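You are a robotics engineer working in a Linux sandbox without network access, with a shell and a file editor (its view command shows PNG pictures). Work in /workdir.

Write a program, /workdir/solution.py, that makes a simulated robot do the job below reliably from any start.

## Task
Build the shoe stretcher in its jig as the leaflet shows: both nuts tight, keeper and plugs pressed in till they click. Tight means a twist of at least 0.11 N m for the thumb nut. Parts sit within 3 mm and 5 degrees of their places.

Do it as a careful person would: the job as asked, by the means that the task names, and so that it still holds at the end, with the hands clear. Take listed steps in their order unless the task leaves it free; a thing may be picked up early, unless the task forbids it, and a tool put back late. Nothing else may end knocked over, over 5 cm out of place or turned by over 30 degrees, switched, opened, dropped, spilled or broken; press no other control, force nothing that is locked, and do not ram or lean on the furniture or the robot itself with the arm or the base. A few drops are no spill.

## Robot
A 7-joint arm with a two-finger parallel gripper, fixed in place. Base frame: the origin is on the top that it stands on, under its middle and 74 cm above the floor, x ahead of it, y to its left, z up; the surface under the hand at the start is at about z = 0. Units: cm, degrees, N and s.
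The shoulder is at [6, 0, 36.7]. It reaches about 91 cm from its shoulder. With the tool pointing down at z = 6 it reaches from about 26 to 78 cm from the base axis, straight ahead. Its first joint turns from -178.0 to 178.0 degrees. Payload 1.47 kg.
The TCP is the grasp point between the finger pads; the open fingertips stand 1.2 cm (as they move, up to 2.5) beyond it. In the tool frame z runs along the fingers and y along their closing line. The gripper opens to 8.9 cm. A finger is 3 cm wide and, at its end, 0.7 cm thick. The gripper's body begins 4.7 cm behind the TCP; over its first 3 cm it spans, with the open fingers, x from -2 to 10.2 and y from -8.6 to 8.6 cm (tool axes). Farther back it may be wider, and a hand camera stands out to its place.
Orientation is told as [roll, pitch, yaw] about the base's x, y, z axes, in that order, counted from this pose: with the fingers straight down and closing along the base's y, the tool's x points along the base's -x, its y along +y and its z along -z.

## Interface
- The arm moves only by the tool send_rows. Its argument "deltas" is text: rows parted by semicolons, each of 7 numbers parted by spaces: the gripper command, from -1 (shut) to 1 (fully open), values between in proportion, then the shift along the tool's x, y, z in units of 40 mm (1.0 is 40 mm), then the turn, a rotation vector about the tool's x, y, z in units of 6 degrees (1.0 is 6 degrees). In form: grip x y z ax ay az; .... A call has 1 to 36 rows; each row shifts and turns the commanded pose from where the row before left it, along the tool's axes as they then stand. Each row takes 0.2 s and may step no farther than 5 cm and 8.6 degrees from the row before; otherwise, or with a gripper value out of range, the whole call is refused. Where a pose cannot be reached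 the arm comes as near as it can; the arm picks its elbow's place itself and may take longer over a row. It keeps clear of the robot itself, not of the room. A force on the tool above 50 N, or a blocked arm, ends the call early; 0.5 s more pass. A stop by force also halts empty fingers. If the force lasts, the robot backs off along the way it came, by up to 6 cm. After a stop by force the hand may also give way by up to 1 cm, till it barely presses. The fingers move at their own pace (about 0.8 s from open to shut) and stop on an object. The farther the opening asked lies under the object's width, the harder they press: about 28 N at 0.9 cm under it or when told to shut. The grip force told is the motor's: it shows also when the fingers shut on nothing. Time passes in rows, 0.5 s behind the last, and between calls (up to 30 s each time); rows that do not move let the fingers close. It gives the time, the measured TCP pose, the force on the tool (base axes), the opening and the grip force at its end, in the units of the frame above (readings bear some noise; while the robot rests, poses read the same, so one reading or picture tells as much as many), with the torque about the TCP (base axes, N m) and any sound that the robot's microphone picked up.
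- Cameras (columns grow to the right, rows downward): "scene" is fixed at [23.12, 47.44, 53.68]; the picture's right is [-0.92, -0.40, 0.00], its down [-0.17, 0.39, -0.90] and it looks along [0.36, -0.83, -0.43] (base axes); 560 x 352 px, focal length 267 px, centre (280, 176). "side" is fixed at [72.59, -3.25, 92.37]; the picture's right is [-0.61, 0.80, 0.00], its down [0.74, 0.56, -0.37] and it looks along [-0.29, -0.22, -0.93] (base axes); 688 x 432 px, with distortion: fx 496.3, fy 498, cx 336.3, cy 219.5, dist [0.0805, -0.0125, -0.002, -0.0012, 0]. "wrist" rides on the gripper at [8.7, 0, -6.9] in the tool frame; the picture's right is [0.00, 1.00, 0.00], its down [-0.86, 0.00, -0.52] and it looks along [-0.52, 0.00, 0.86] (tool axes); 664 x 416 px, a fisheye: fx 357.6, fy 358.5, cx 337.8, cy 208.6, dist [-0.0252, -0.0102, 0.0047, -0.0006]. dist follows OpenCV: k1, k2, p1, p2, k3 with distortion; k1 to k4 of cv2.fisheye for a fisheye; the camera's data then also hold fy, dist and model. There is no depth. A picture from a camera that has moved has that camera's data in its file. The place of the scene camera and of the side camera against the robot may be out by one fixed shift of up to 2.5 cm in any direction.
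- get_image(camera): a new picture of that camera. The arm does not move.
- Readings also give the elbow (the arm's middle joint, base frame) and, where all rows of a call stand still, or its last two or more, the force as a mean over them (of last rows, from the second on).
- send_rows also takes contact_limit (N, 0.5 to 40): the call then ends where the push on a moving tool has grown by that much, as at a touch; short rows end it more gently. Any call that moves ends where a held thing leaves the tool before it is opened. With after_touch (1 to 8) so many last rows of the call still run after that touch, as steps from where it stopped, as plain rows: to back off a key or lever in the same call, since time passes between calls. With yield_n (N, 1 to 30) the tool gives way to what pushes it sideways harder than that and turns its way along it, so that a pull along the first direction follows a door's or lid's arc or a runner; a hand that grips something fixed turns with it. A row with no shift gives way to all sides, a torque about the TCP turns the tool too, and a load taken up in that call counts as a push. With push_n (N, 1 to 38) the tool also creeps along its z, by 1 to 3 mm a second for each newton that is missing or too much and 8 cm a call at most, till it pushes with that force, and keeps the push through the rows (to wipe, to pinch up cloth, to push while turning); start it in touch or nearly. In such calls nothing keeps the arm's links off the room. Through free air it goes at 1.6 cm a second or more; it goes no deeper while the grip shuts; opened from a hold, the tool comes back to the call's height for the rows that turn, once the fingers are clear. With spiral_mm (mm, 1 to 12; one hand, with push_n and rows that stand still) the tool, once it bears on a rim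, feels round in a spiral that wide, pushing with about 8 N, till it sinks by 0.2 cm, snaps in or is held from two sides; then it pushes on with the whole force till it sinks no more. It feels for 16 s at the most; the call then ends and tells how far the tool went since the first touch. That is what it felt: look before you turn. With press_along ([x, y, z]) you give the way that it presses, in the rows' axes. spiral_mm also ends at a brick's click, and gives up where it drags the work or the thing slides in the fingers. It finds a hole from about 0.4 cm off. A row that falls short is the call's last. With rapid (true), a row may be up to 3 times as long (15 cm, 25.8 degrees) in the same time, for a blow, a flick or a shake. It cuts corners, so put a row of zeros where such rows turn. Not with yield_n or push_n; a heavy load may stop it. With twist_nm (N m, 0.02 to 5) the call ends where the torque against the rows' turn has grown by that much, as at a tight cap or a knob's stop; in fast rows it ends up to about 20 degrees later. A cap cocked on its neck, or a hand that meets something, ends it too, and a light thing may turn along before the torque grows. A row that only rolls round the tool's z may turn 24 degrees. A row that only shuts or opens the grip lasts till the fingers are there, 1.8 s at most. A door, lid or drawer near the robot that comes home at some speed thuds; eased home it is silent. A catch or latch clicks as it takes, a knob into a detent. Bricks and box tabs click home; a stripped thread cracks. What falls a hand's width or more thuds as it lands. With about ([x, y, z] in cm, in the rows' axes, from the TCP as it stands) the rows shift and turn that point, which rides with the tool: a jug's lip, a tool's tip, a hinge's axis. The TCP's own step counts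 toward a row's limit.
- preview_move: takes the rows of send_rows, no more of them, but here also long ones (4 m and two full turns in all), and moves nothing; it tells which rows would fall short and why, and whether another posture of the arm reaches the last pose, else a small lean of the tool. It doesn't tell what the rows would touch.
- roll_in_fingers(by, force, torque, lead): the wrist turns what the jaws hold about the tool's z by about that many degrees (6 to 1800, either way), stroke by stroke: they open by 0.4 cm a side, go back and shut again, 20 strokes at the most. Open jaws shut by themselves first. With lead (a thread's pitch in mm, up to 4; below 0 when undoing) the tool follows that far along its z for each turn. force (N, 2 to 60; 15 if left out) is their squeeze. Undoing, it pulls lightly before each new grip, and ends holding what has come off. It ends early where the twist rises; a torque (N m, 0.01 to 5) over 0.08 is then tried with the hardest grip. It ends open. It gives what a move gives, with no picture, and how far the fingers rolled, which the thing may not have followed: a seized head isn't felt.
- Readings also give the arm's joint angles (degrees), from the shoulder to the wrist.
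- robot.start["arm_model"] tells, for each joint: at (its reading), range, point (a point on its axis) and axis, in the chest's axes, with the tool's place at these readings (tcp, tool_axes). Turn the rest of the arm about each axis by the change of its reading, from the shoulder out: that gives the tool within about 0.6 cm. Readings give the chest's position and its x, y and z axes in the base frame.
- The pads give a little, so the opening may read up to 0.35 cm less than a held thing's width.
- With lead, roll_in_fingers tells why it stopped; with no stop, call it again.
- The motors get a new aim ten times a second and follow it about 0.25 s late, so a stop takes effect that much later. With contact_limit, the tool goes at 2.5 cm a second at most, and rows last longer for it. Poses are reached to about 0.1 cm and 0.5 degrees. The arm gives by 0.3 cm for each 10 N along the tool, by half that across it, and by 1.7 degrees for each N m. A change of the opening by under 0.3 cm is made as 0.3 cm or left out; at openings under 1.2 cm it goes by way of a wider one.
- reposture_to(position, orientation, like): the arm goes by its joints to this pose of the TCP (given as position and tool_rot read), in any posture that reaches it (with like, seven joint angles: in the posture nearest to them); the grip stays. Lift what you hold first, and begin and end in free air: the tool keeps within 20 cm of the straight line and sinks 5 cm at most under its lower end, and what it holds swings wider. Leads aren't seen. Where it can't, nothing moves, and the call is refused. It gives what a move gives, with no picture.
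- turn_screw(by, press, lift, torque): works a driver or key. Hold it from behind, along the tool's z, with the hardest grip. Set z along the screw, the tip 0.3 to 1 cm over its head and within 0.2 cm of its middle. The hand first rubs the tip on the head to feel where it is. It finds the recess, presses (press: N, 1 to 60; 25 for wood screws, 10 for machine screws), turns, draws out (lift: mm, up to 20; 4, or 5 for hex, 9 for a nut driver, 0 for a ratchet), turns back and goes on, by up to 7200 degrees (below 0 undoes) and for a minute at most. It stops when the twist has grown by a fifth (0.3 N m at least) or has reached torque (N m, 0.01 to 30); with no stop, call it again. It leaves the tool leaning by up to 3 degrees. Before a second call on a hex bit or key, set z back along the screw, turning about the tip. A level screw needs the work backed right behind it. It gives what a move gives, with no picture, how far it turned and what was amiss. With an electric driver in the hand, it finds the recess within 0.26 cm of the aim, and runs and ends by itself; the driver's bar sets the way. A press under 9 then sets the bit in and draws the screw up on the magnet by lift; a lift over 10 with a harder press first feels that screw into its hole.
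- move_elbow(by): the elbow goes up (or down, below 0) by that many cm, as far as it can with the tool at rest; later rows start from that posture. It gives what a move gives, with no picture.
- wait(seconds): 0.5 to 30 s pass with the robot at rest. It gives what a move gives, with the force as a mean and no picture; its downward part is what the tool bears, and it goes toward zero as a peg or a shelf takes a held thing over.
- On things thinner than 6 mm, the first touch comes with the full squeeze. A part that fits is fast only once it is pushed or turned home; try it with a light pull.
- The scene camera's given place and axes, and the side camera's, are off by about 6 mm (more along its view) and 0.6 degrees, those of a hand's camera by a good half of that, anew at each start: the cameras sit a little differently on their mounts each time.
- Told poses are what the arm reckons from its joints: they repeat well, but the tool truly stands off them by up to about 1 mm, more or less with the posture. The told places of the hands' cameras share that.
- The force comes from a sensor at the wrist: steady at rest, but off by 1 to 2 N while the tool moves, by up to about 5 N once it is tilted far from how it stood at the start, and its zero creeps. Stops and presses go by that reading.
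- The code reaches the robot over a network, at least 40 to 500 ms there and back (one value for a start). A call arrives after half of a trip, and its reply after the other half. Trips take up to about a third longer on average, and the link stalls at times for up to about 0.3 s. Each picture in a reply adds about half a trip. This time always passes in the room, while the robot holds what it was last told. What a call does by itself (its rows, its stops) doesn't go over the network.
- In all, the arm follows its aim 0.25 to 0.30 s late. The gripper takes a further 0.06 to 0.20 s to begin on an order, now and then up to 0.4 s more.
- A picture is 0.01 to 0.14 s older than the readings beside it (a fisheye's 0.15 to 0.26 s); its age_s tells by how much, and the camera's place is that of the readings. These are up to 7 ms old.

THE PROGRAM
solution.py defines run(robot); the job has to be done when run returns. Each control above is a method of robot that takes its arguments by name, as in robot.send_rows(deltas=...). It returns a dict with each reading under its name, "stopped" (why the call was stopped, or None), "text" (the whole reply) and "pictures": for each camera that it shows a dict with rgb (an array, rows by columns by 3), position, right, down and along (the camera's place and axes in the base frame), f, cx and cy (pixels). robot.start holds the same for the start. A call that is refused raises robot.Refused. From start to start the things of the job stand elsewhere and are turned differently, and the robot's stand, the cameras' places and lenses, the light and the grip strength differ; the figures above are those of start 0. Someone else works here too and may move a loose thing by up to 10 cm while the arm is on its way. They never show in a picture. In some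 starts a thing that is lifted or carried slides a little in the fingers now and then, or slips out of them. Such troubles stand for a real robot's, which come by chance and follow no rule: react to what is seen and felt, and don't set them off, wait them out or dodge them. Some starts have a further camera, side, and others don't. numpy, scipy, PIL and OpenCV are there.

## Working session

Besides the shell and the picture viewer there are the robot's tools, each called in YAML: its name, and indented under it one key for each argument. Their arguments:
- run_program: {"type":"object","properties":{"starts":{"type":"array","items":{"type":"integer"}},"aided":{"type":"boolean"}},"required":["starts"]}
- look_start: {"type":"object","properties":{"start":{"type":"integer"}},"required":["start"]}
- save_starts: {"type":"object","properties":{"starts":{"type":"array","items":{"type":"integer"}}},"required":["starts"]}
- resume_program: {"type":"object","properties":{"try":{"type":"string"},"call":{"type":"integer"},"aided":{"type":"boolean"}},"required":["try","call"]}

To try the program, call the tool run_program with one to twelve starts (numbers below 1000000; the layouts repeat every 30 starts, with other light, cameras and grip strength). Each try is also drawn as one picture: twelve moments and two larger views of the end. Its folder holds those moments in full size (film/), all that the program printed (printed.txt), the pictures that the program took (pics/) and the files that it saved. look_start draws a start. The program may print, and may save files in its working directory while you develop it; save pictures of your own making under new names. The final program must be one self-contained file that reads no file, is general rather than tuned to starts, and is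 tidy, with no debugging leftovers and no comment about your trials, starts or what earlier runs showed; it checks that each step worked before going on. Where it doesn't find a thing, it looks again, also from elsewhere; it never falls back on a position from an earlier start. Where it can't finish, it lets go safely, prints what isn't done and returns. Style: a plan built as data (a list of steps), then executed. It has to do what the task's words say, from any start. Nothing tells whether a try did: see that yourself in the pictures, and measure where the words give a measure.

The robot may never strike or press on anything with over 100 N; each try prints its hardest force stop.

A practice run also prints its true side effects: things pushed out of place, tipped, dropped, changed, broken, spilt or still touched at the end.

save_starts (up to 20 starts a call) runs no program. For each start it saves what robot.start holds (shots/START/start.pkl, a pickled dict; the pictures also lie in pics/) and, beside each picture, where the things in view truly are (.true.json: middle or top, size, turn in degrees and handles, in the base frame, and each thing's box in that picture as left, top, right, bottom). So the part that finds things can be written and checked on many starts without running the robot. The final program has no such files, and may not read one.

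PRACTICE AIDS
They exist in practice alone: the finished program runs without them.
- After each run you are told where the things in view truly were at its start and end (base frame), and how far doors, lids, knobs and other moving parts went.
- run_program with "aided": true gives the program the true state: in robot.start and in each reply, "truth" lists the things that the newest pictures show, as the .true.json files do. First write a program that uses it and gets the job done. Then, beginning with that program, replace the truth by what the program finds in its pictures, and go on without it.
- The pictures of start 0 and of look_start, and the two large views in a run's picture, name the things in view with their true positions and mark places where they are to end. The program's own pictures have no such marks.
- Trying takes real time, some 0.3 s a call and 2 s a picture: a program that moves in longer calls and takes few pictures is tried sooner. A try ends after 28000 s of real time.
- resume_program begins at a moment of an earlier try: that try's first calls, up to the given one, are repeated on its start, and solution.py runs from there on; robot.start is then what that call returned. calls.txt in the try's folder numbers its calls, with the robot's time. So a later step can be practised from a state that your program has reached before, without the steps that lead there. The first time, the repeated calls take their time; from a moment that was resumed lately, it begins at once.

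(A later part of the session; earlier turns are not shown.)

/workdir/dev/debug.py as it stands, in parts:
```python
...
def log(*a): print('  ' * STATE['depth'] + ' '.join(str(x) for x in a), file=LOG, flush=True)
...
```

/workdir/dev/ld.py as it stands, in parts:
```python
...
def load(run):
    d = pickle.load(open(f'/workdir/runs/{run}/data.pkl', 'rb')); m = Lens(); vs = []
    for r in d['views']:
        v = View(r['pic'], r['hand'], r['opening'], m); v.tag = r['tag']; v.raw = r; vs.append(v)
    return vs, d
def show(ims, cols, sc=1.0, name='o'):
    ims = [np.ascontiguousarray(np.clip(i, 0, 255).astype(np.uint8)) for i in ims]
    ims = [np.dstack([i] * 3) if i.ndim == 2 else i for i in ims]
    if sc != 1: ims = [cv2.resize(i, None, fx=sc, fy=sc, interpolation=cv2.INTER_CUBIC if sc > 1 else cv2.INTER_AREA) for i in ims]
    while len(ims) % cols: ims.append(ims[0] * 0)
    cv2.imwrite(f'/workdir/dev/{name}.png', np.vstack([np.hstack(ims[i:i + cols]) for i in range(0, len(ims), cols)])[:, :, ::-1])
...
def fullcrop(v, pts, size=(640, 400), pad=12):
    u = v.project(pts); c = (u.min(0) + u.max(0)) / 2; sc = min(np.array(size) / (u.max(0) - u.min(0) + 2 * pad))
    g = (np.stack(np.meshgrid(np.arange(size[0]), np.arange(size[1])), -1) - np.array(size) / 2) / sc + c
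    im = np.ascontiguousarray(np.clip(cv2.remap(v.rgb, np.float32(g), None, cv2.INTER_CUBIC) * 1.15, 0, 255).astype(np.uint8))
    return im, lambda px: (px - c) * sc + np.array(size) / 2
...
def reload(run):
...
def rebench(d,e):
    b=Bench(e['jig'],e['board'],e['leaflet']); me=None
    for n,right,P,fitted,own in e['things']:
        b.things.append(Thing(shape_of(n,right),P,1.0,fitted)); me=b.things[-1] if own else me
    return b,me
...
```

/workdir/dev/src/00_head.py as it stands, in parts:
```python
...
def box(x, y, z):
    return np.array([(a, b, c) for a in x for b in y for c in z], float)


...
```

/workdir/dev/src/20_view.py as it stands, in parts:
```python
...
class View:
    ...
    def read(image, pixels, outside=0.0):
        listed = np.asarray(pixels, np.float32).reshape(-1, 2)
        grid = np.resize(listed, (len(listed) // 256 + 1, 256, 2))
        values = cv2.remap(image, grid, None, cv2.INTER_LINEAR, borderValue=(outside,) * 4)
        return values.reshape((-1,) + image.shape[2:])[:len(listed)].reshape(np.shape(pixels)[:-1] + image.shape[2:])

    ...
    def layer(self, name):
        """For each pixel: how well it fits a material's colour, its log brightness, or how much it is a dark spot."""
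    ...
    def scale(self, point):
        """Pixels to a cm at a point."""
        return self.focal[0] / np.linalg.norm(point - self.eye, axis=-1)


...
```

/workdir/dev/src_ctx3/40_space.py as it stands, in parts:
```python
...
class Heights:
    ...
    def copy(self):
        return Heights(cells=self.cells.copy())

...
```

run_program:
  starts: [30,31,32,34,35,37,39,40,42,43]
  aided: true

```text
start 30: the program ran to its end; ended at 242 s after 100 calls; force stops 0; side effects: none; picture: runs/027_start30/film.png
truly, at the start (base frame, cm): toe half middle [68.7, -32.9, 2.2], turned -95.0 degrees; toe half middle [76.0, -25.1, 2.2], turned -87.0 degrees; heel block middle [26.5, -14.4, 2.3], turned 136.0 degrees; spreader spindle middle [46.6, -16.2, 2.0], turned -100.0 degrees; toe link middle [32.6, -40.4, 1.9], turned -179.0 degrees; brass keeper middle [29.8, -46.4, 1.7], turned -102.0 degrees; thumb nut middle [42.0, -32.4, 0.9], turned -178.0 degrees; bunion plug middle [43.7, -46.6, 1.8], turned 84.0 degrees; bunion plug middle [59.4, -39.1, 1.8], turned 23.0 degrees; thumb nut middle [24.7, -27.5, 0.5], turned -50.0 degrees; bunion plug middle [48.4, -40.8, 1.8], turned -124.0 degrees; bunion plug middle [20.9, -31.0, 1.0], turned 96.0 degrees; brass spacer middle [9.0, -36.5, 0.7], turned 180.0 degrees; knurled nut middle [3.5, -43.0, 0.7], turned 180.0 degrees; knurled nut middle [2.0, -35.5, 0.7], turned 180.0 degrees; sanding sleeve middle [7.2, -27.5, 2.5], turned -180.0 degrees
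truly, at the end (base frame, cm): toe half middle [60.0, -32.6, 2.6], turned 4.0 degrees; toe half middle [71.4, 7.9, 2.1], turned -43.0 degrees; heel block middle [39.1, -14.9, 2.7], turned -138.0 degrees; spreader spindle middle [46.6, -16.2, 2.0], turned -100.0 degrees; toe link middle [32.6, -40.4, 1.9], turned -179.0 degrees; brass keeper middle [29.8, -46.4, 1.7], turned -102.0 degrees; thumb nut middle [42.0, -32.4, 0.9], turned -178.0 degrees; bunion plug middle [43.7, -46.7, 1.8], turned 83.0 degrees; bunion plug middle [59.4, -39.1, 1.8], turned 23.0 degrees; thumb nut middle [24.7, -27.5, 0.5], turned -50.0 degrees; bunion plug middle [48.4, -40.8, 1.8], turned -124.0 degrees; bunion plug middle [20.9, -31.0, 1.0], turned 96.0 degrees; parts board middle [41.3, -40.0, 1.3], turned -179.0 degrees
heel tilt 90; toe tilt 179; toe tilt 53;

start 31: the program ran to its end; ended at 261 s after 111 calls; force stops 0; side effects: none; picture: runs/027_start31/film.png
truly, at the start (base frame, cm): toe half middle [10.6, 37.9, 2.2], turned 87.0 degrees; toe half middle [0.5, 34.8, 2.2], turned 85.0 degrees; heel block middle [51.6, 6.3, 2.3], turned -107.0 degrees; spreader spindle middle [32.3, 36.5, 3.0], turned 0.0 degrees; toe link middle [49.0, 40.0, 1.9], turned 0.0 degrees; brass keeper middle [66.4, 27.5, 0.9], turned -19.0 degrees; thumb nut middle [35.7, 14.9, 0.5], turned -46.0 degrees; bunion plug middle [34.1, 22.2, 2.2], turned 140.0 degrees; bunion plug middle [18.1, 42.0, 1.0], turned 44.0 degrees; thumb nut middle [61.8, 18.4, 0.5], turned -162.0 degrees; bunion plug middle [44.5, 47.0, 1.0], turned 102.0 degrees; bunion plug middle [60.0, 47.4, 1.0], turned -73.0 degrees
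truly, at the end (base frame, cm): toe half middle [26.0, 16.7, 3.2], turned 121.0 degrees; toe half middle [41.0, 5.9, 1.7], turned -127.0 degrees; heel block middle [58.4, 17.9, 2.7], turned 80.0 degrees; spreader spindle middle [32.3, 36.5, 3.0], turned 0.0 degrees; toe link middle [49.0, 40.0, 1.9], turned 0.0 degrees; brass keeper middle [66.4, 27.5, 0.9], turned -19.0 degrees; thumb nut middle [35.7, 14.9, 0.5], turned -46.0 degrees; bunion plug middle [34.1, 22.2, 2.2], turned 140.0 degrees; bunion plug middle [18.1, 42.0, 1.0], turned 44.0 degrees; thumb nut middle [61.8, 18.4, 0.5], turned -162.0 degrees; bunion plug middle [44.5, 47.0, 1.0], turned 102.0 degrees; bunion plug middle [60.0, 47.4, 1.0], turned -73.0 degrees; leaflet middle [33.4, 59.8, 13.3], turned 0.0 degrees; parts board middle [40.3, 39.7, 1.3], turned 0.0 degrees
heel tilt 90; toe tilt 90; toe tilt 96;

start 32: the program ran to its end; ended at 247 s after 78 calls; force stops 0; side effects: none; picture: runs/027_start32/film.png
truly, at the start (base frame, cm): toe half middle [69.2, 28.2, 2.2], turned -39.0 degrees; toe half middle [77.1, 36.4, 2.2], turned -31.0 degrees; heel block middle [29.0, 15.5, 2.3], turned 135.0 degrees; spreader spindle middle [59.5, 7.9, 3.0], turned -135.0 degrees; toe link middle [50.2, -6.4, 1.9], turned -135.0 degrees; brass keeper middle [25.2, -2.1, 0.9], turned -7.0 degrees; thumb nut middle [38.7, -11.3, 1.3], turned -38.0 degrees; bunion plug middle [47.2, -10.1, 1.8], turned 76.0 degrees; bunion plug middle [81.0, 14.6, 1.0], turned -161.0 degrees; thumb nut middle [53.0, -25.8, 0.5], turned -119.0 degrees; bunion plug middle [44.8, 7.7, 2.2], turned -132.0 degrees; bunion plug middle [74.6, 13.1, 1.0], turned -62.0 degrees; sanding sleeve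 middle [24.5, -14.4, 2.5], turned -135.0 degrees; brass spacer middle [32.2, -19.5, 0.7], turned -135.0 degrees; knurled nut middle [26.5, -23.7, 0.7], turned -135.0 degrees; knurled nut middle [32.9, -27.9, 0.7], turned -135.0 degrees
truly, at the end (base frame, cm): toe half middle [42.4, 22.6, 1.7], turned -136.0 degrees; toe half middle [85.9, 39.3, 2.2], turned -32.0 degrees; heel block middle [25.1, 22.9, 2.7], turned 81.0 degrees; spreader spindle middle [59.5, 7.9, 3.0], turned -135.0 degrees; toe link middle [50.2, -6.4, 1.9], turned -135.0 degrees; brass keeper middle [25.2, -2.1, 0.9], turned -7.0 degrees; thumb nut middle [38.7, -11.3, 1.3], turned -38.0 degrees; bunion plug middle [47.2, -10.1, 1.8], turned 76.0 degrees; bunion plug middle [81.0, 14.6, 1.0], turned -161.0 degrees; thumb nut middle [53.0, -25.8, 0.5], turned -119.0 degrees; bunion plug middle [44.8, 7.7, 2.2], turned -132.0 degrees; bunion plug middle [74.6, 13.1, 1.0], turned -62.0 degrees; parts board middle [56.2, 0.0, 1.3], turned -135.0 degrees

start 34: the program ran to its end; ended at 394 s after 154 calls; force stops 0; side effects: stretcher half b on the floor; picture: runs/027_start34/film.png
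truly, at the start (base frame, cm): toe half middle [6.3, 36.7, 2.2], turned 84.0 degrees; toe half middle [-3.3, 29.5, 2.2], turned 64.0 degrees; heel block middle [58.9, 21.0, 2.3], turned -105.0 degrees; spreader spindle middle [36.6, 16.9, 2.3], turned -126.0 degrees; toe link middle [45.7, 39.3, 1.9], turned 3.0 degrees; brass keeper middle [31.1, 38.0, 1.7], turned -17.0 degrees; thumb nut middle [57.2, 27.1, 0.5], turned 173.0 degrees; bunion plug middle [41.0, 43.0, 1.8], turned 152.0 degrees; bunion plug middle [48.5, 26.7, 1.0], turned 130.0 degrees; thumb nut middle [42.1, 39.0, 1.3], turned 148.0 degrees; bunion plug middle [35.3, 33.7, 1.8], turned -13.0 degrees; bunion plug middle [24.8, 38.0, 1.8], turned 19.0 degrees; parts board middle [37.0, 38.6, 1.3], turned 3.0 degrees; leaflet middle [35.3, 59.2, 13.3], turned 0.0 degrees
truly, at the end (base frame, cm): toe half middle [17.5, 34.2, 2.5], turned 179.0 degrees; toe half middle [52.6, -49.9, -72.2], turned 46.0 degrees; heel block middle [60.4, -4.3, 2.7], turned -13.0 degrees; spreader spindle middle [36.6, 16.9, 2.3], turned -126.0 degrees; toe link middle [45.7, 39.3, 1.9], turned 3.0 degrees; brass keeper middle [31.1, 38.0, 1.7], turned -17.0 degrees; thumb nut middle [57.2, 27.1, 0.5], turned 173.0 degrees; bunion plug middle [41.0, 43.0, 1.8], turned 152.0 degrees; bunion plug middle [48.5, 26.7, 1.0], turned 130.0 degrees; thumb nut middle [42.1, 39.0, 1.3], turned 148.0 degrees; bunion plug middle [35.3, 33.7, 1.8], turned -13.0 degrees; bunion plug middle [24.8, 38.0, 1.8], turned 19.0 degrees; leaflet middle [35.3, 59.2, 13.3], turned 0.0 degrees; parts board middle [37.0, 38.6, 1.3], turned 3.0 degrees
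heel tilt 90; toe tilt 0; toe tilt 0; toe tilt 0; toe tilt 90;

start 35: the program ran to its end; ended at 386 s after 161 calls; force stops 0; side effects: none; picture: runs/027_start35/film.png
truly, at the start (base frame, cm): toe half middle [25.4, 3.0, 2.2], turned 3.0 degrees; toe half middle [29.4, 14.0, 2.2], turned 16.0 degrees; heel block middle [26.6, -43.8, 2.3], turned 94.0 degrees; spreader spindle middle [34.9, -22.3, 3.0], turned -91.0 degrees; toe link middle [38.2, -39.0, 1.9], turned -91.0 degrees; brass keeper middle [41.5, -54.6, 0.9], turned -148.0 degrees; thumb nut middle [18.2, -40.3, 0.5], turned 16.0 degrees; bunion plug middle [44.9, 3.9, 1.0], turned -109.0 degrees; bunion plug middle [26.9, -21.4, 2.2], turned 0.0 degrees; thumb nut middle [14.7, -23.0, 0.5], turned 60.0 degrees; bunion plug middle [25.7, -31.0, 2.2], turned -4.0 degrees; bunion plug middle [41.2, -42.6, 1.8], turned -41.0 degrees; sanding sleeve middle [27.5, -57.8, 2.5], turned -90.0 degrees; rubber drum middle [25.5, -66.5, 2.5], turned -90.0 degrees; brass spacer middle [36.5, -56.0, 0.7], turned -90.0 degrees; knurled nut middle [35.5, -63.0, 0.7], turned -90.0 degrees
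truly, at the end (base frame, cm): toe half middle [35.4, 23.2, 1.7], turned -172.0 degrees; toe half middle [5.1, -38.6, 1.8], turned 118.0 degrees; heel block middle [8.0, -50.3, 2.3], turned 175.0 degrees; spreader spindle middle [34.9, -22.3, 3.0], turned -91.0 degrees; toe link middle [38.2, -39.0, 1.9], turned -91.0 degrees; brass keeper middle [41.5, -54.6, 0.9], turned -148.0 degrees; thumb nut middle [18.2, -40.3, 0.5], turned 15.0 degrees; bunion plug middle [44.9, 3.9, 1.0], turned -109.0 degrees; bunion plug middle [26.9, -21.4, 2.2], turned 0.0 degrees; thumb nut middle [14.7, -23.0, 0.5], turned 60.0 degrees; bunion plug middle [25.7, -31.0, 2.2], turned -4.0 degrees; bunion plug middle [41.2, -42.6, 1.8], turned -41.0 degrees; shine caddy middle [28.5, 54.0, 1.6], turned -90.0 degrees
heel tilt 0; heel tilt 0; toe tilt 0; toe tilt 90; toe tilt 90;

start 37: the program ran to its end; ended at 289 s after 121 calls; force stops 0; side effects: none; picture: runs/027_start37/film.png
truly, at the start (base frame, cm): toe half middle [69.7, -30.4, 2.2], turned -92.0 degrees; toe half middle [80.7, -22.5, 2.2], turned -66.0 degrees; heel block middle [18.1, -26.3, 2.3], turned -75.0 degrees; spreader spindle middle [52.7, -36.8, 2.9], turned 172.0 degrees; toe link middle [31.0, -40.0, 1.9], turned -180.0 degrees; brass keeper middle [16.3, -17.8, 0.9], turned -78.0 degrees; thumb nut middle [24.1, -26.8, 0.5], turned 154.0 degrees; bunion plug middle [41.3, -16.0, 1.0], turned -163.0 degrees; bunion plug middle [39.6, -25.8, 2.2], turned 131.0 degrees; thumb nut middle [16.7, -50.9, 0.5], turned 92.0 degrees; bunion plug middle [37.5, -39.3, 1.8], turned -73.0 degrees; bunion plug middle [70.4, -46.3, 1.0], turned -19.0 degrees; brass spacer middle [9.0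, -36.5, 0.7], turned 180.0 degrees; knurled nut middle [3.5, -43.0, 0.7], turned 180.0 degrees; leaflet middle [46.4, -58.4, 13.3], turned 180.0 degrees; sanding sleeve middle [7.2, -27.5, 2.5], turned -180.0 degrees
truly, at the end (base frame, cm): toe half middle [39.6, -32.5, 2.5], turned 4.0 degrees; toe half middle [52.4, -11.7, 1.8], turned 157.0 degrees; heel block middle [59.8, -29.5, 4.4], turned 28.0 degrees; spreader spindle middle [52.8, -36.0, 2.9], turned -178.0 degrees; toe link middle [31.0, -40.0, 1.9], turned 180.0 degrees; brass keeper middle [16.3, -17.8, 0.9], turned -78.0 degrees; thumb nut middle [24.3, -26.9, 0.5], turned 155.0 degrees; bunion plug middle [41.3, -16.0, 1.0], turned -163.0 degrees; bunion plug middle [27.0, -25.3, 1.0], turned 70.0 degrees; thumb nut middle [16.7, -50.9, 0.5], turned 92.0 degrees; bunion plug middle [37.1, -47.4, 0.8], turned -72.0 degrees; bunion plug middle [70.4, -46.3, 1.0], turned -19.0 degrees; parts board middle [39.8, -39.8, 1.3], turned 180.0 degrees
heel tilt 90; toe tilt 0; toe tilt 90; toe tilt 56;

start 39: the program ran to its end; ended at 218 s after 91 calls; force stops 0; side effects: none; picture: runs/027_start39/film.png
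truly, at the start (base frame, cm): toe half middle [1.3, 29.5, 2.2], turned 80.0 degrees; toe half middle [-9.7, 30.2, 2.2], turned 91.0 degrees; heel block middle [57.2, 17.1, 2.3], turned -81.0 degrees; spreader spindle middle [28.6, 21.9, 2.6], turned 117.0 degrees; toe link middle [39.0, 40.0, 1.9], turned 0.0 degrees; brass keeper middle [50.2, 50.8, 0.9], turned -147.0 degrees; thumb nut middle [33.7, 43.1, 1.3], turned -163.0 degrees; bunion plug middle [44.7, 34.3, 1.8], turned -11.0 degrees; bunion plug middle [8.7, 31.9, 1.0], turned 162.0 degrees; thumb nut middle [24.7, 36.3, 1.3], turned -66.0 degrees; bunion plug middle [54.3, 32.3, 1.0], turned -151.0 degrees; bunion plug middle [50.1, 46.1, 1.8], turned -95.0 degrees; parts board middle [30.3, 39.7, 1.3], turned 0.0 degrees; leaflet middle [24.9, 59.5, 13.3], turned -2.0 degrees; brass spacer middle [61.0, 36.5, 0.7], turned 0.0 degrees; sanding sleeve middle [62.8, 27.5, 2.5], turned 0.0 degrees
truly, at the end (base frame, cm): toe half middle [11.6, 41.9, 3.2], turned -120.0 degrees; toe half middle [-9.7, 30.1, 2.2], turned 91.0 degrees; heel block middle [41.4, 1.9, 2.7], turned -119.0 degrees; spreader spindle middle [28.6, 21.9, 2.6], turned 117.0 degrees; toe link middle [39.0, 40.0, 1.9], turned 0.0 degrees; brass keeper middle [50.2, 50.8, 0.9], turned -147.0 degrees; thumb nut middle [33.7, 43.1, 1.3], turned -163.0 degrees; bunion plug middle [44.7, 34.3, 1.8], turned -11.0 degrees; bunion plug middle [8.7, 31.9, 1.0], turned 162.0 degrees; thumb nut middle [24.7, 36.3, 1.3], turned -66.0 degrees; bunion plug middle [54.3, 32.3, 1.0], turned -151.0 degrees; bunion plug middle [50.1, 46.1, 1.8], turned -95.0 degrees; leaflet middle [24.9, 59.5, 13.3], turned -2.0 degrees; parts board middle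 [30.3, 39.7, 1.3], turned 0.0 degrees
heel tilt 90; toe tilt 83;

start 40: the program ran to its end; ended at 365 s after 154 calls; force stops 0; side effects: none; picture: runs/027_start40/film.png
truly, at the start (base frame, cm): toe half middle [30.4, 2.3, 2.2], turned -3.0 degrees; toe half middle [24.5, 10.7, 2.2], turned 4.0 degrees; heel block middle [16.6, -38.4, 2.3], turned -43.0 degrees; spreader spindle middle [22.1, -24.0, 2.7], turned 154.0 degrees; toe link middle [40.0, -34.0, 1.9], turned -90.0 degrees; brass keeper middle [40.8, -51.8, 0.9], turned -2.0 degrees; thumb nut middle [26.0, -45.6, 0.5], turned 142.0 degrees; bunion plug middle [32.6, 18.4, 1.0], turned 122.0 degrees; bunion plug middle [44.4, 0.4, 1.0], turned -11.0 degrees; thumb nut middle [24.5, -41.6, 0.5], turned -138.0 degrees; bunion plug middle [39.1, 15.3, 1.0], turned 41.0 degrees; bunion plug middle [46.7, 4.7, 1.0], turned 14.0 degrees; parts board middle [39.8, -25.2, 1.3], turned -90.0 degrees; leaflet middle [59.4, -18.0, 13.3], turned -90.0 degrees; brass spacer middle [36.5, -56.0, 0.7], turned -90.0 degrees; sanding sleeve middle [27.5, -57.8, 2.5], turned -90.0 degrees
truly, at the end (base frame, cm): toe half middle [0.6, -29.9, 1.7], turned 153.0 degrees; toe half middle [23.6, -49.4, 2.2], turned -41.0 degrees; heel block middle [30.1, 22.5, 2.7], turned 47.0 degrees; spreader spindle middle [22.1, -24.0, 2.7], turned 154.0 degrees; toe link middle [40.0, -34.0, 1.9], turned -90.0 degrees; brass keeper middle [40.8, -51.8, 0.9], turned -2.0 degrees; thumb nut middle [26.0, -45.6, 0.5], turned 142.0 degrees; bunion plug middle [33.8, 14.5, 1.0], turned -88.0 degrees; bunion plug middle [44.4, 0.4, 1.0], turned -11.0 degrees; thumb nut middle [24.5, -41.6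, 0.5], turned -138.0 degrees; bunion plug middle [39.1, 15.3, 1.0], turned 41.0 degrees; bunion plug middle [46.7, 4.7, 1.0], turned 14.0 degrees; sanding sleeve middle [26.9, -58.5, 2.5], turned -91.0 degrees
heel tilt 90; toe tilt 4; toe tilt 0; toe tilt 0; toe tilt 90;

start 42: the program ran to its end; ended at 447 s after 158 calls; force stops 0; side effects: none; picture: runs/027_start42/film.png
truly, at the start (base frame, cm): toe half middle [24.4, 5.9, 2.2], turned 7.0 degrees; toe half middle [31.2, 13.9, 2.2], turned 10.0 degrees; heel block middle [26.7, -42.3, 2.3], turned 176.0 degrees; spreader spindle middle [36.6, -20.1, 3.0], turned -91.0 degrees; toe link middle [39.7, -36.8, 1.9], turned -91.0 degrees; brass keeper middle [16.4, -36.8, 0.9], turned 143.0 degrees; thumb nut middle [12.5, -27.1, 0.5], turned -177.0 degrees; bunion plug middle [28.8, -26.7, 2.2], turned 32.0 degrees; bunion plug middle [46.6, -13.1, 1.8], turned -74.0 degrees; thumb nut middle [45.6, -43.9, 1.3], turned -11.0 degrees; bunion plug middle [45.0, -28.8, 1.8], turned -60.0 degrees; bunion plug middle [22.8, -22.1, 2.2], turned 94.0 degrees; parts board middle [39.7, -28.1, 1.3], turned -91.0 degrees; sanding sleeve middle [27.5, -57.8, 2.5], turned -90.0 degrees; brass spacer middle [36.5, -56.0, 0.7], turned -90.0 degrees; rubber drum middle [25.5, -66.5, 2.5], turned -90.0 degrees
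truly, at the end (base frame, cm): toe half middle [36.0, 5.6, 2.2], turned 166.0 degrees; toe half middle [6.3, -44.1, 1.8], turned 45.0 degrees; heel block middle [17.0, -45.9, 2.7], turned 123.0 degrees; spreader spindle middle [36.6, -20.1, 3.0], turned -91.0 degrees; toe link middle [39.7, -36.8, 1.9], turned -91.0 degrees; brass keeper middle [16.4, -36.8, 0.9], turned 143.0 degrees; thumb nut middle [12.5, -27.1, 0.5], turned -177.0 degrees; bunion plug middle [28.8, -26.7, 2.2], turned 32.0 degrees; bunion plug middle [46.6, -13.1, 1.8], turned -74.0 degrees; thumb nut middle [45.6, -43.9, 1.3], turned -11.0 degrees; bunion plug middle [45.0, -28.8, 1.8], turned -60.0 degrees; bunion plug middle [22.8, -22.1, 2.2], turned 94.0 degrees; leaflet middle [59.4, -18.0, 13.3], turned -90.0 degrees
heel tilt 0; heel tilt 90; toe tilt 90; toe tilt 0; toe tilt 0;

start 43: the program ran to its end; ended at 275 s after 123 calls; force stops 0; side effects: none; picture: runs/027_start43/film.png
truly, at the start (base frame, cm): toe half middle [12.2, 33.2, 2.2], turned 81.0 degrees; toe half middle [1.3, 34.8, 2.2], turned 112.0 degrees; heel block middle [56.8, 5.6, 2.3], turned 116.0 degrees; spreader spindle middle [32.1, 35.7, 3.0], turned 0.0 degrees; toe link middle [48.8, 39.3, 1.9], turned 0.0 degrees; brass keeper middle [54.3, 27.5, 0.9], turned 45.0 degrees; thumb nut middle [53.0, 57.2, 0.5], turned -80.0 degrees; bunion plug middle [17.9, 32.4, 1.0], turned 175.0 degrees; bunion plug middle [45.2, 40.3, 1.8], turned -96.0 degrees; thumb nut middle [56.4, 52.5, 0.5], turned -46.0 degrees; bunion plug middle [42.3, 22.9, 2.2], turned -119.0 degrees; bunion plug middle [38.1, 28.3, 2.2], turned 126.0 degrees; parts board middle [40.1, 39.0, 1.3], turned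 0.0 degrees; leaflet middle [28.5, 59.1, 13.3], turned 1.0 degrees
truly, at the end (base frame, cm): toe half middle [35.2, 1.8, 1.8], turned 135.0 degrees; toe half middle [38.9, 23.1, 3.3], turned -18.0 degrees; heel block middle [62.3, 11.9, 2.7], turned 75.0 degrees; spreader spindle middle [32.1, 35.7, 3.0], turned 0.0 degrees; toe link middle [48.8, 39.2, 1.9], turned -1.0 degrees; brass keeper middle [54.3, 27.5, 0.9], turned 45.0 degrees; thumb nut middle [53.0, 57.2, 0.5], turned -80.0 degrees; bunion plug middle [17.9, 32.4, 1.0], turned 175.0 degrees; bunion plug middle [45.2, 40.3, 1.8], turned -96.0 degrees; thumb nut middle [56.4, 52.5, 0.5], turned -46.0 degrees; bunion plug middle [37.3, 48.6, 1.0], turned -1.0 degrees; bunion plug middle [38.1, 28.3, 2.2], turned 126.0 degrees
heel tilt 0; heel tilt 90; toe tilt 80; toe tilt 90;
```

```bash
cd /workdir/dev; ./lg 027_start32 'SPILLED toe' 70 200 | grep -v 'notice_small\|choose_grasp None' | tail -32; grep -c . ../runs/027_start32/printed.txt; cat ../runs/027_start32/printed.txt; python - <<'E'
import pickle
d=pickle.load(open('/workdir/runs/027_start32/data.pkl','rb')); last=None
for k,r in enumerate(d['views']):
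    s=[t['centre'] for t in r['truth'] if 'toe half' in t['name'] and t['centre'][0]>72]
    if s and s!=last: print(k,s); last=s
E
```

```text
0
0 [[77.1, 36.4, 2.2]]
15 [[85.9, 39.3, 2.2]]
```

```bash
cd /workdir/dev; grep -v 'notice_small\|choose_grasp None' ../runs/027_start32/log.txt | cut -c1-200 | tail -75 | grep -v '^ *view' | head -60; grep -h 'toe half middle' /dev/null; for r in 022_start2 023_start2; do ls -d ../runs/$r 2>/dev/null; done; ./sm 023_start2 | head -4
```

```text
> survey  [call 0, t 0]
  #9 reposture_to  p[50.86, 7.85, 36.62] q[ 21   4   3 107 -28  83 121] F[0.0, 0.0, -0.2] M[-0.01, -0.01, 0.01] w8.89  
  jig moved [-0.18  0.53] 0.08
  fit parts board (v0, v1, v2, v3, v4, v5) moved [ 0.12 -0.06 -0.02] [ 0.    0.   -0.16] agreed 0.87 -> [56.11  0.08 -0.02] y-135.1 t0.0 T parts board d[-0.09  0.08  0.33] dyaw -0.1 tilt 0
  fit leaflet (v0, v1, v2, v3, v4, v5) moved [0.01 0.31 0.  ] [ 0.   -0.    0.09] agreed 0.37 -> [65.41 -4.27  0.  ] y-134.8 t0.0 T parts board d[10.66 -5.71  2.71] dyaw 0.2 tilt 0
  jig moved [ 0.02 -0.01] 0.08
  notice_big + <spindle [-1.69 12.    2.92] y-0.1 t0.3 s0.81> 
  notice_big + <toe half [-34.19   4.26   0.05] y104.1 t0.5 s6.19> 
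  notice_big + <toe half [-22.85   4.5    0.03] y95.8 t1.0 s6.12> 
  notice_big + <heel block [ 14.53 -14.9   -0.03] y-90.1 t0.1 s5.79> 
> inspect  <heel block [ 14.53 -14.9   -0.03] y-90.1 t0.1 s5.79> [call 19, t 54]
  #23 reposture_to  p[37.61, 21.14, 16.54] q[ 20  -1  14 151  -7  25  41] F[0.0, -0.1, -0.3] M[0.01, -0.02, 0.01] w8.89  
< inspect True <heel block [ 14.5  -14.95  -0.01] y-90.5 t0.0 s6.28> TRUE heel block d[ 0.01 -0.05 -0.03] dyaw -0.4 tilt 0
< choose_grasp <grasp c1.31 w5.4 open 6.8/6.8 lean 5/5 q[ 25.  18.  -0. 158. -72.   5. -38.]>
> take  <heel block [ 14.5  -14.95  -0.01] y-90.5 t0.0 s6.28>  [call 25, t 78]
  fit heel block (v10) moved [-0.02  0.06 -0.01] [-0.01 -0.    0.01] agreed 0.99 -> [ 14.48 -15.01  -0.02] y-90.5 t0.0 T heel block d[-0.01  0.01 -0.04] dyaw -0.4 tilt 0
  #30 send_rows {'contact_limit': 6} p[28.23, 16.32, 4.0] q[ 38  18 -11 160 -60   1 -46] F[-0.1, -0.2, -0.2] M[0.02, -0.02, 0.02] w6.80  
#33 send_rows {} p[27.31, 16.59, 8.82] q[ 24   3  15 163 -30  21 -59] F[0.0, 0.7, -0.2] M[-0.09, -0.01, 0.0] w0.00 stopped in row 5: the held thing left the tool 
gave up a part slipped out of the fingers
> recover  [call 33, t 94]
> inspect  <toe half [-34.19   4.26   0.05] y104.1 t0.5 s6.19> [call 39, t 108]
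< inspect True <toe half [-34.3    4.35   0.01] y104.4 t0.0 s5.97> TRUE toe half d[ 0.01  0.03 -0.04] dyaw 0.5 tilt 0
< choose_grasp <grasp c3.28 w3.0 open 4.4/4.4 lean 35/35 q[ 40.  87.  -0.  32. -41.  56.  92.]>
> take  <toe half [-34.3    4.35   0.01] y104.4 t0.0 s5.97>  [call 43, t 124]
  fit toe half (v15) moved [-0.  0.  0.] [-0.  0. -0.] agreed 0.00 -> [-34.3    4.35   0.01] y104.4 t0.0 T toe half d[-8.79 -2.87 -0.04] dyaw 1.5 tilt 0
  TROUBLE the toe half is no longer where it was
gave up the toe half is no longer where it was
> recover  [call 46, t 135]
  notice_big + <toe half [-42.56   8.46  -0.06] y102.7 t0.2 s5.62>  TRUE toe half d[-0.06  0.09 -0.11] dyaw -0.1 tilt 0
> inspect  <toe half [-22.85   4.5    0.03] y95.8 t1.0 s6.12> [call 54, t 164]
< inspect True <toe half [-22.81   4.56  -0.  ] y96.0 t0.0 s5.83> TRUE toe half d[-0.04 -0.06 -0.05] dyaw 0.2 tilt 0
< choose_grasp <grasp c1.27 w3.6 open 5.0/5.0 lean 5/5 q[21. 79.  0. 39.  5. 64. 58.]>
> take  <toe half [-22.81   4.56  -0.  ] y96.0 t0.0 s5.83>  [call 58, t 177]
  fit toe half (v20) moved [ 0.01 -0.    0.01] [0.01 0.01 0.27] agreed 0.67 -> [-22.82   4.57   0.01] y96.3 t0.0 T toe half d[-0.03 -0.06 -0.04] dyaw 0.4 tilt 0
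  #63 send_rows {'contact_limit': 6} p[70.86, 26.8, 3.09] q[23 78 -5 40 10 64 55] F[-0.3, 0.2, -0.3] M[-0.03, -0.06, 0.0] w4.95  
#67 send_rows {} p[39.5, 25.06, 12.06] q[  69   20  -11  150 -115   53  -69] F[-0.8, -0.2, 0.2] M[0.02, -0.05, 0.04] w0.00 stopped in row 15: the held thing left the tool {'heard': 'thud'}
gave up a part slipped out of the fingers
> recover  [call 67, t 207]
end calls 78 views 25 clock 246 cpu 23
../runs/022_start2
../runs/023_start2
== 023_start2
Ltoe#15: ASIDE(plug t0) T0.01 ASIDE(half t0) T-0.03 l0/0 T0.38 SP[-0.03, -0.11, -0.09] | chk [0.12, 0.12, 0.05] a0.87
Rtoe#74: l5/5 T0.00 | chk [0.04, -0.02, 0.05] a0.82
heel block#103: l5/5 T-0.03 | chk [-0.05, -0.09, -0.08] a0.99
```

```bash
cd /workdir/dev; export OMP_NUM_THREADS=1; cat > fallen.py <<'E'
exec(open('/workdir/dev/ld.py').read())
def cases():
    out=[]
    for f in sorted(glob.glob('/workdir/runs/027_*')):
        run=f.split('/')[-1]; vs,d=reload(run)
        for c in d['cases']:
            if c['truth']['tilt']>20 and c['truth']['centre'][2]>0 and c['end']-c['mid']==2: out.append((run,vs,d,c))
    return out
def bench_of(c):
    c=dict(c); c['things']=[t for t in c['things'] if t[0]!='lump']; return rebench(None,c)[0]
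E
cat > t_x.py <<'E'
exec(open('/workdir/dev/fallen.py').read())
ims=[]
for n,(run,vs,d,c) in enumerate(cases()):
    p=np.array(c['truth']['centre']); h=4.5 if 'heel' in c['name'] else 8
    for k in (c['mid'],c['mid']+1):
        im,_=fullcrop(vs[k],p+box((-h,h),(-h,h),(0,)),(200,150),0); cv2.putText(im,'%d t%d'%(n,c['truth']['tilt']),(2,12),0,.45,(0,255,0)); ims.append(im)
print(len(ims)//2); show(ims,8)
E
timeout 200 python t_x.py
```

```text
22
```

View /workdir/dev/o.png

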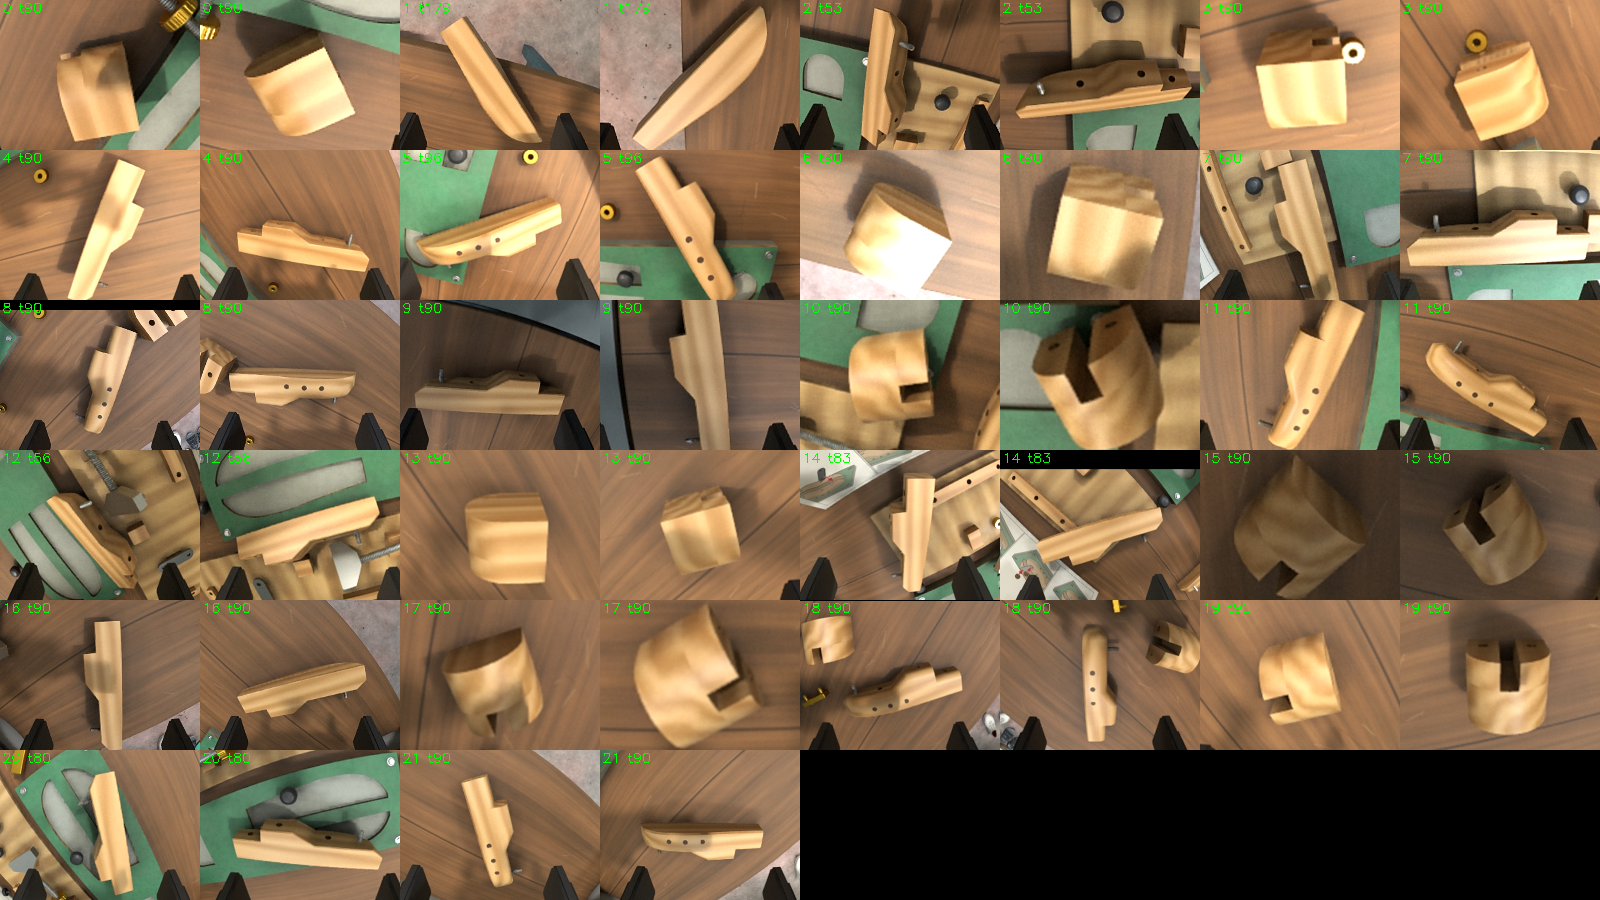

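```bash
cd /workdir/dev; export OMP_NUM_THREADS=1; cat > t_x.py <<'E'
exec(open('/workdir/dev/fallen.py').read())
ims=[]
for n,(run,vs,d,c) in enumerate(cases()):
    if n not in (0,1,3,6,9,10,12,13,15,16,17,18): continue
    p=np.array(c['truth']['centre']); h=7 if 'heel' in c['name'] else 9
    v=vs[c['mid']+1]; rgb=v.rgb.copy()
    r,g,b=cv2.split(np.log(cv2.GaussianBlur(rgb,(0,0),1.0)*v.lens.gains+4)); hue=(g-b)-(r-g)
    s=int(8*v.scale(p))|1; top=g-cv2.morphologyEx(g,cv2.MORPH_OPEN,np.ones((s,s),np.uint8))
    for L in (rgb,np.dstack([v.layer('wood')*220]*3),np.dstack([np.clip(hue*600+90,0,220)]*3),np.dstack([np.clip(top*200,0,220)]*3)):
        v.rgb=np.float32(L); im,_=fullcrop(v,p+box((-h,h),(-h,h),(0,)),(200,150),0); ims.append(im)
show(ims,8)
E
timeout 200 python t_x.py
```

```text
(no output)
```

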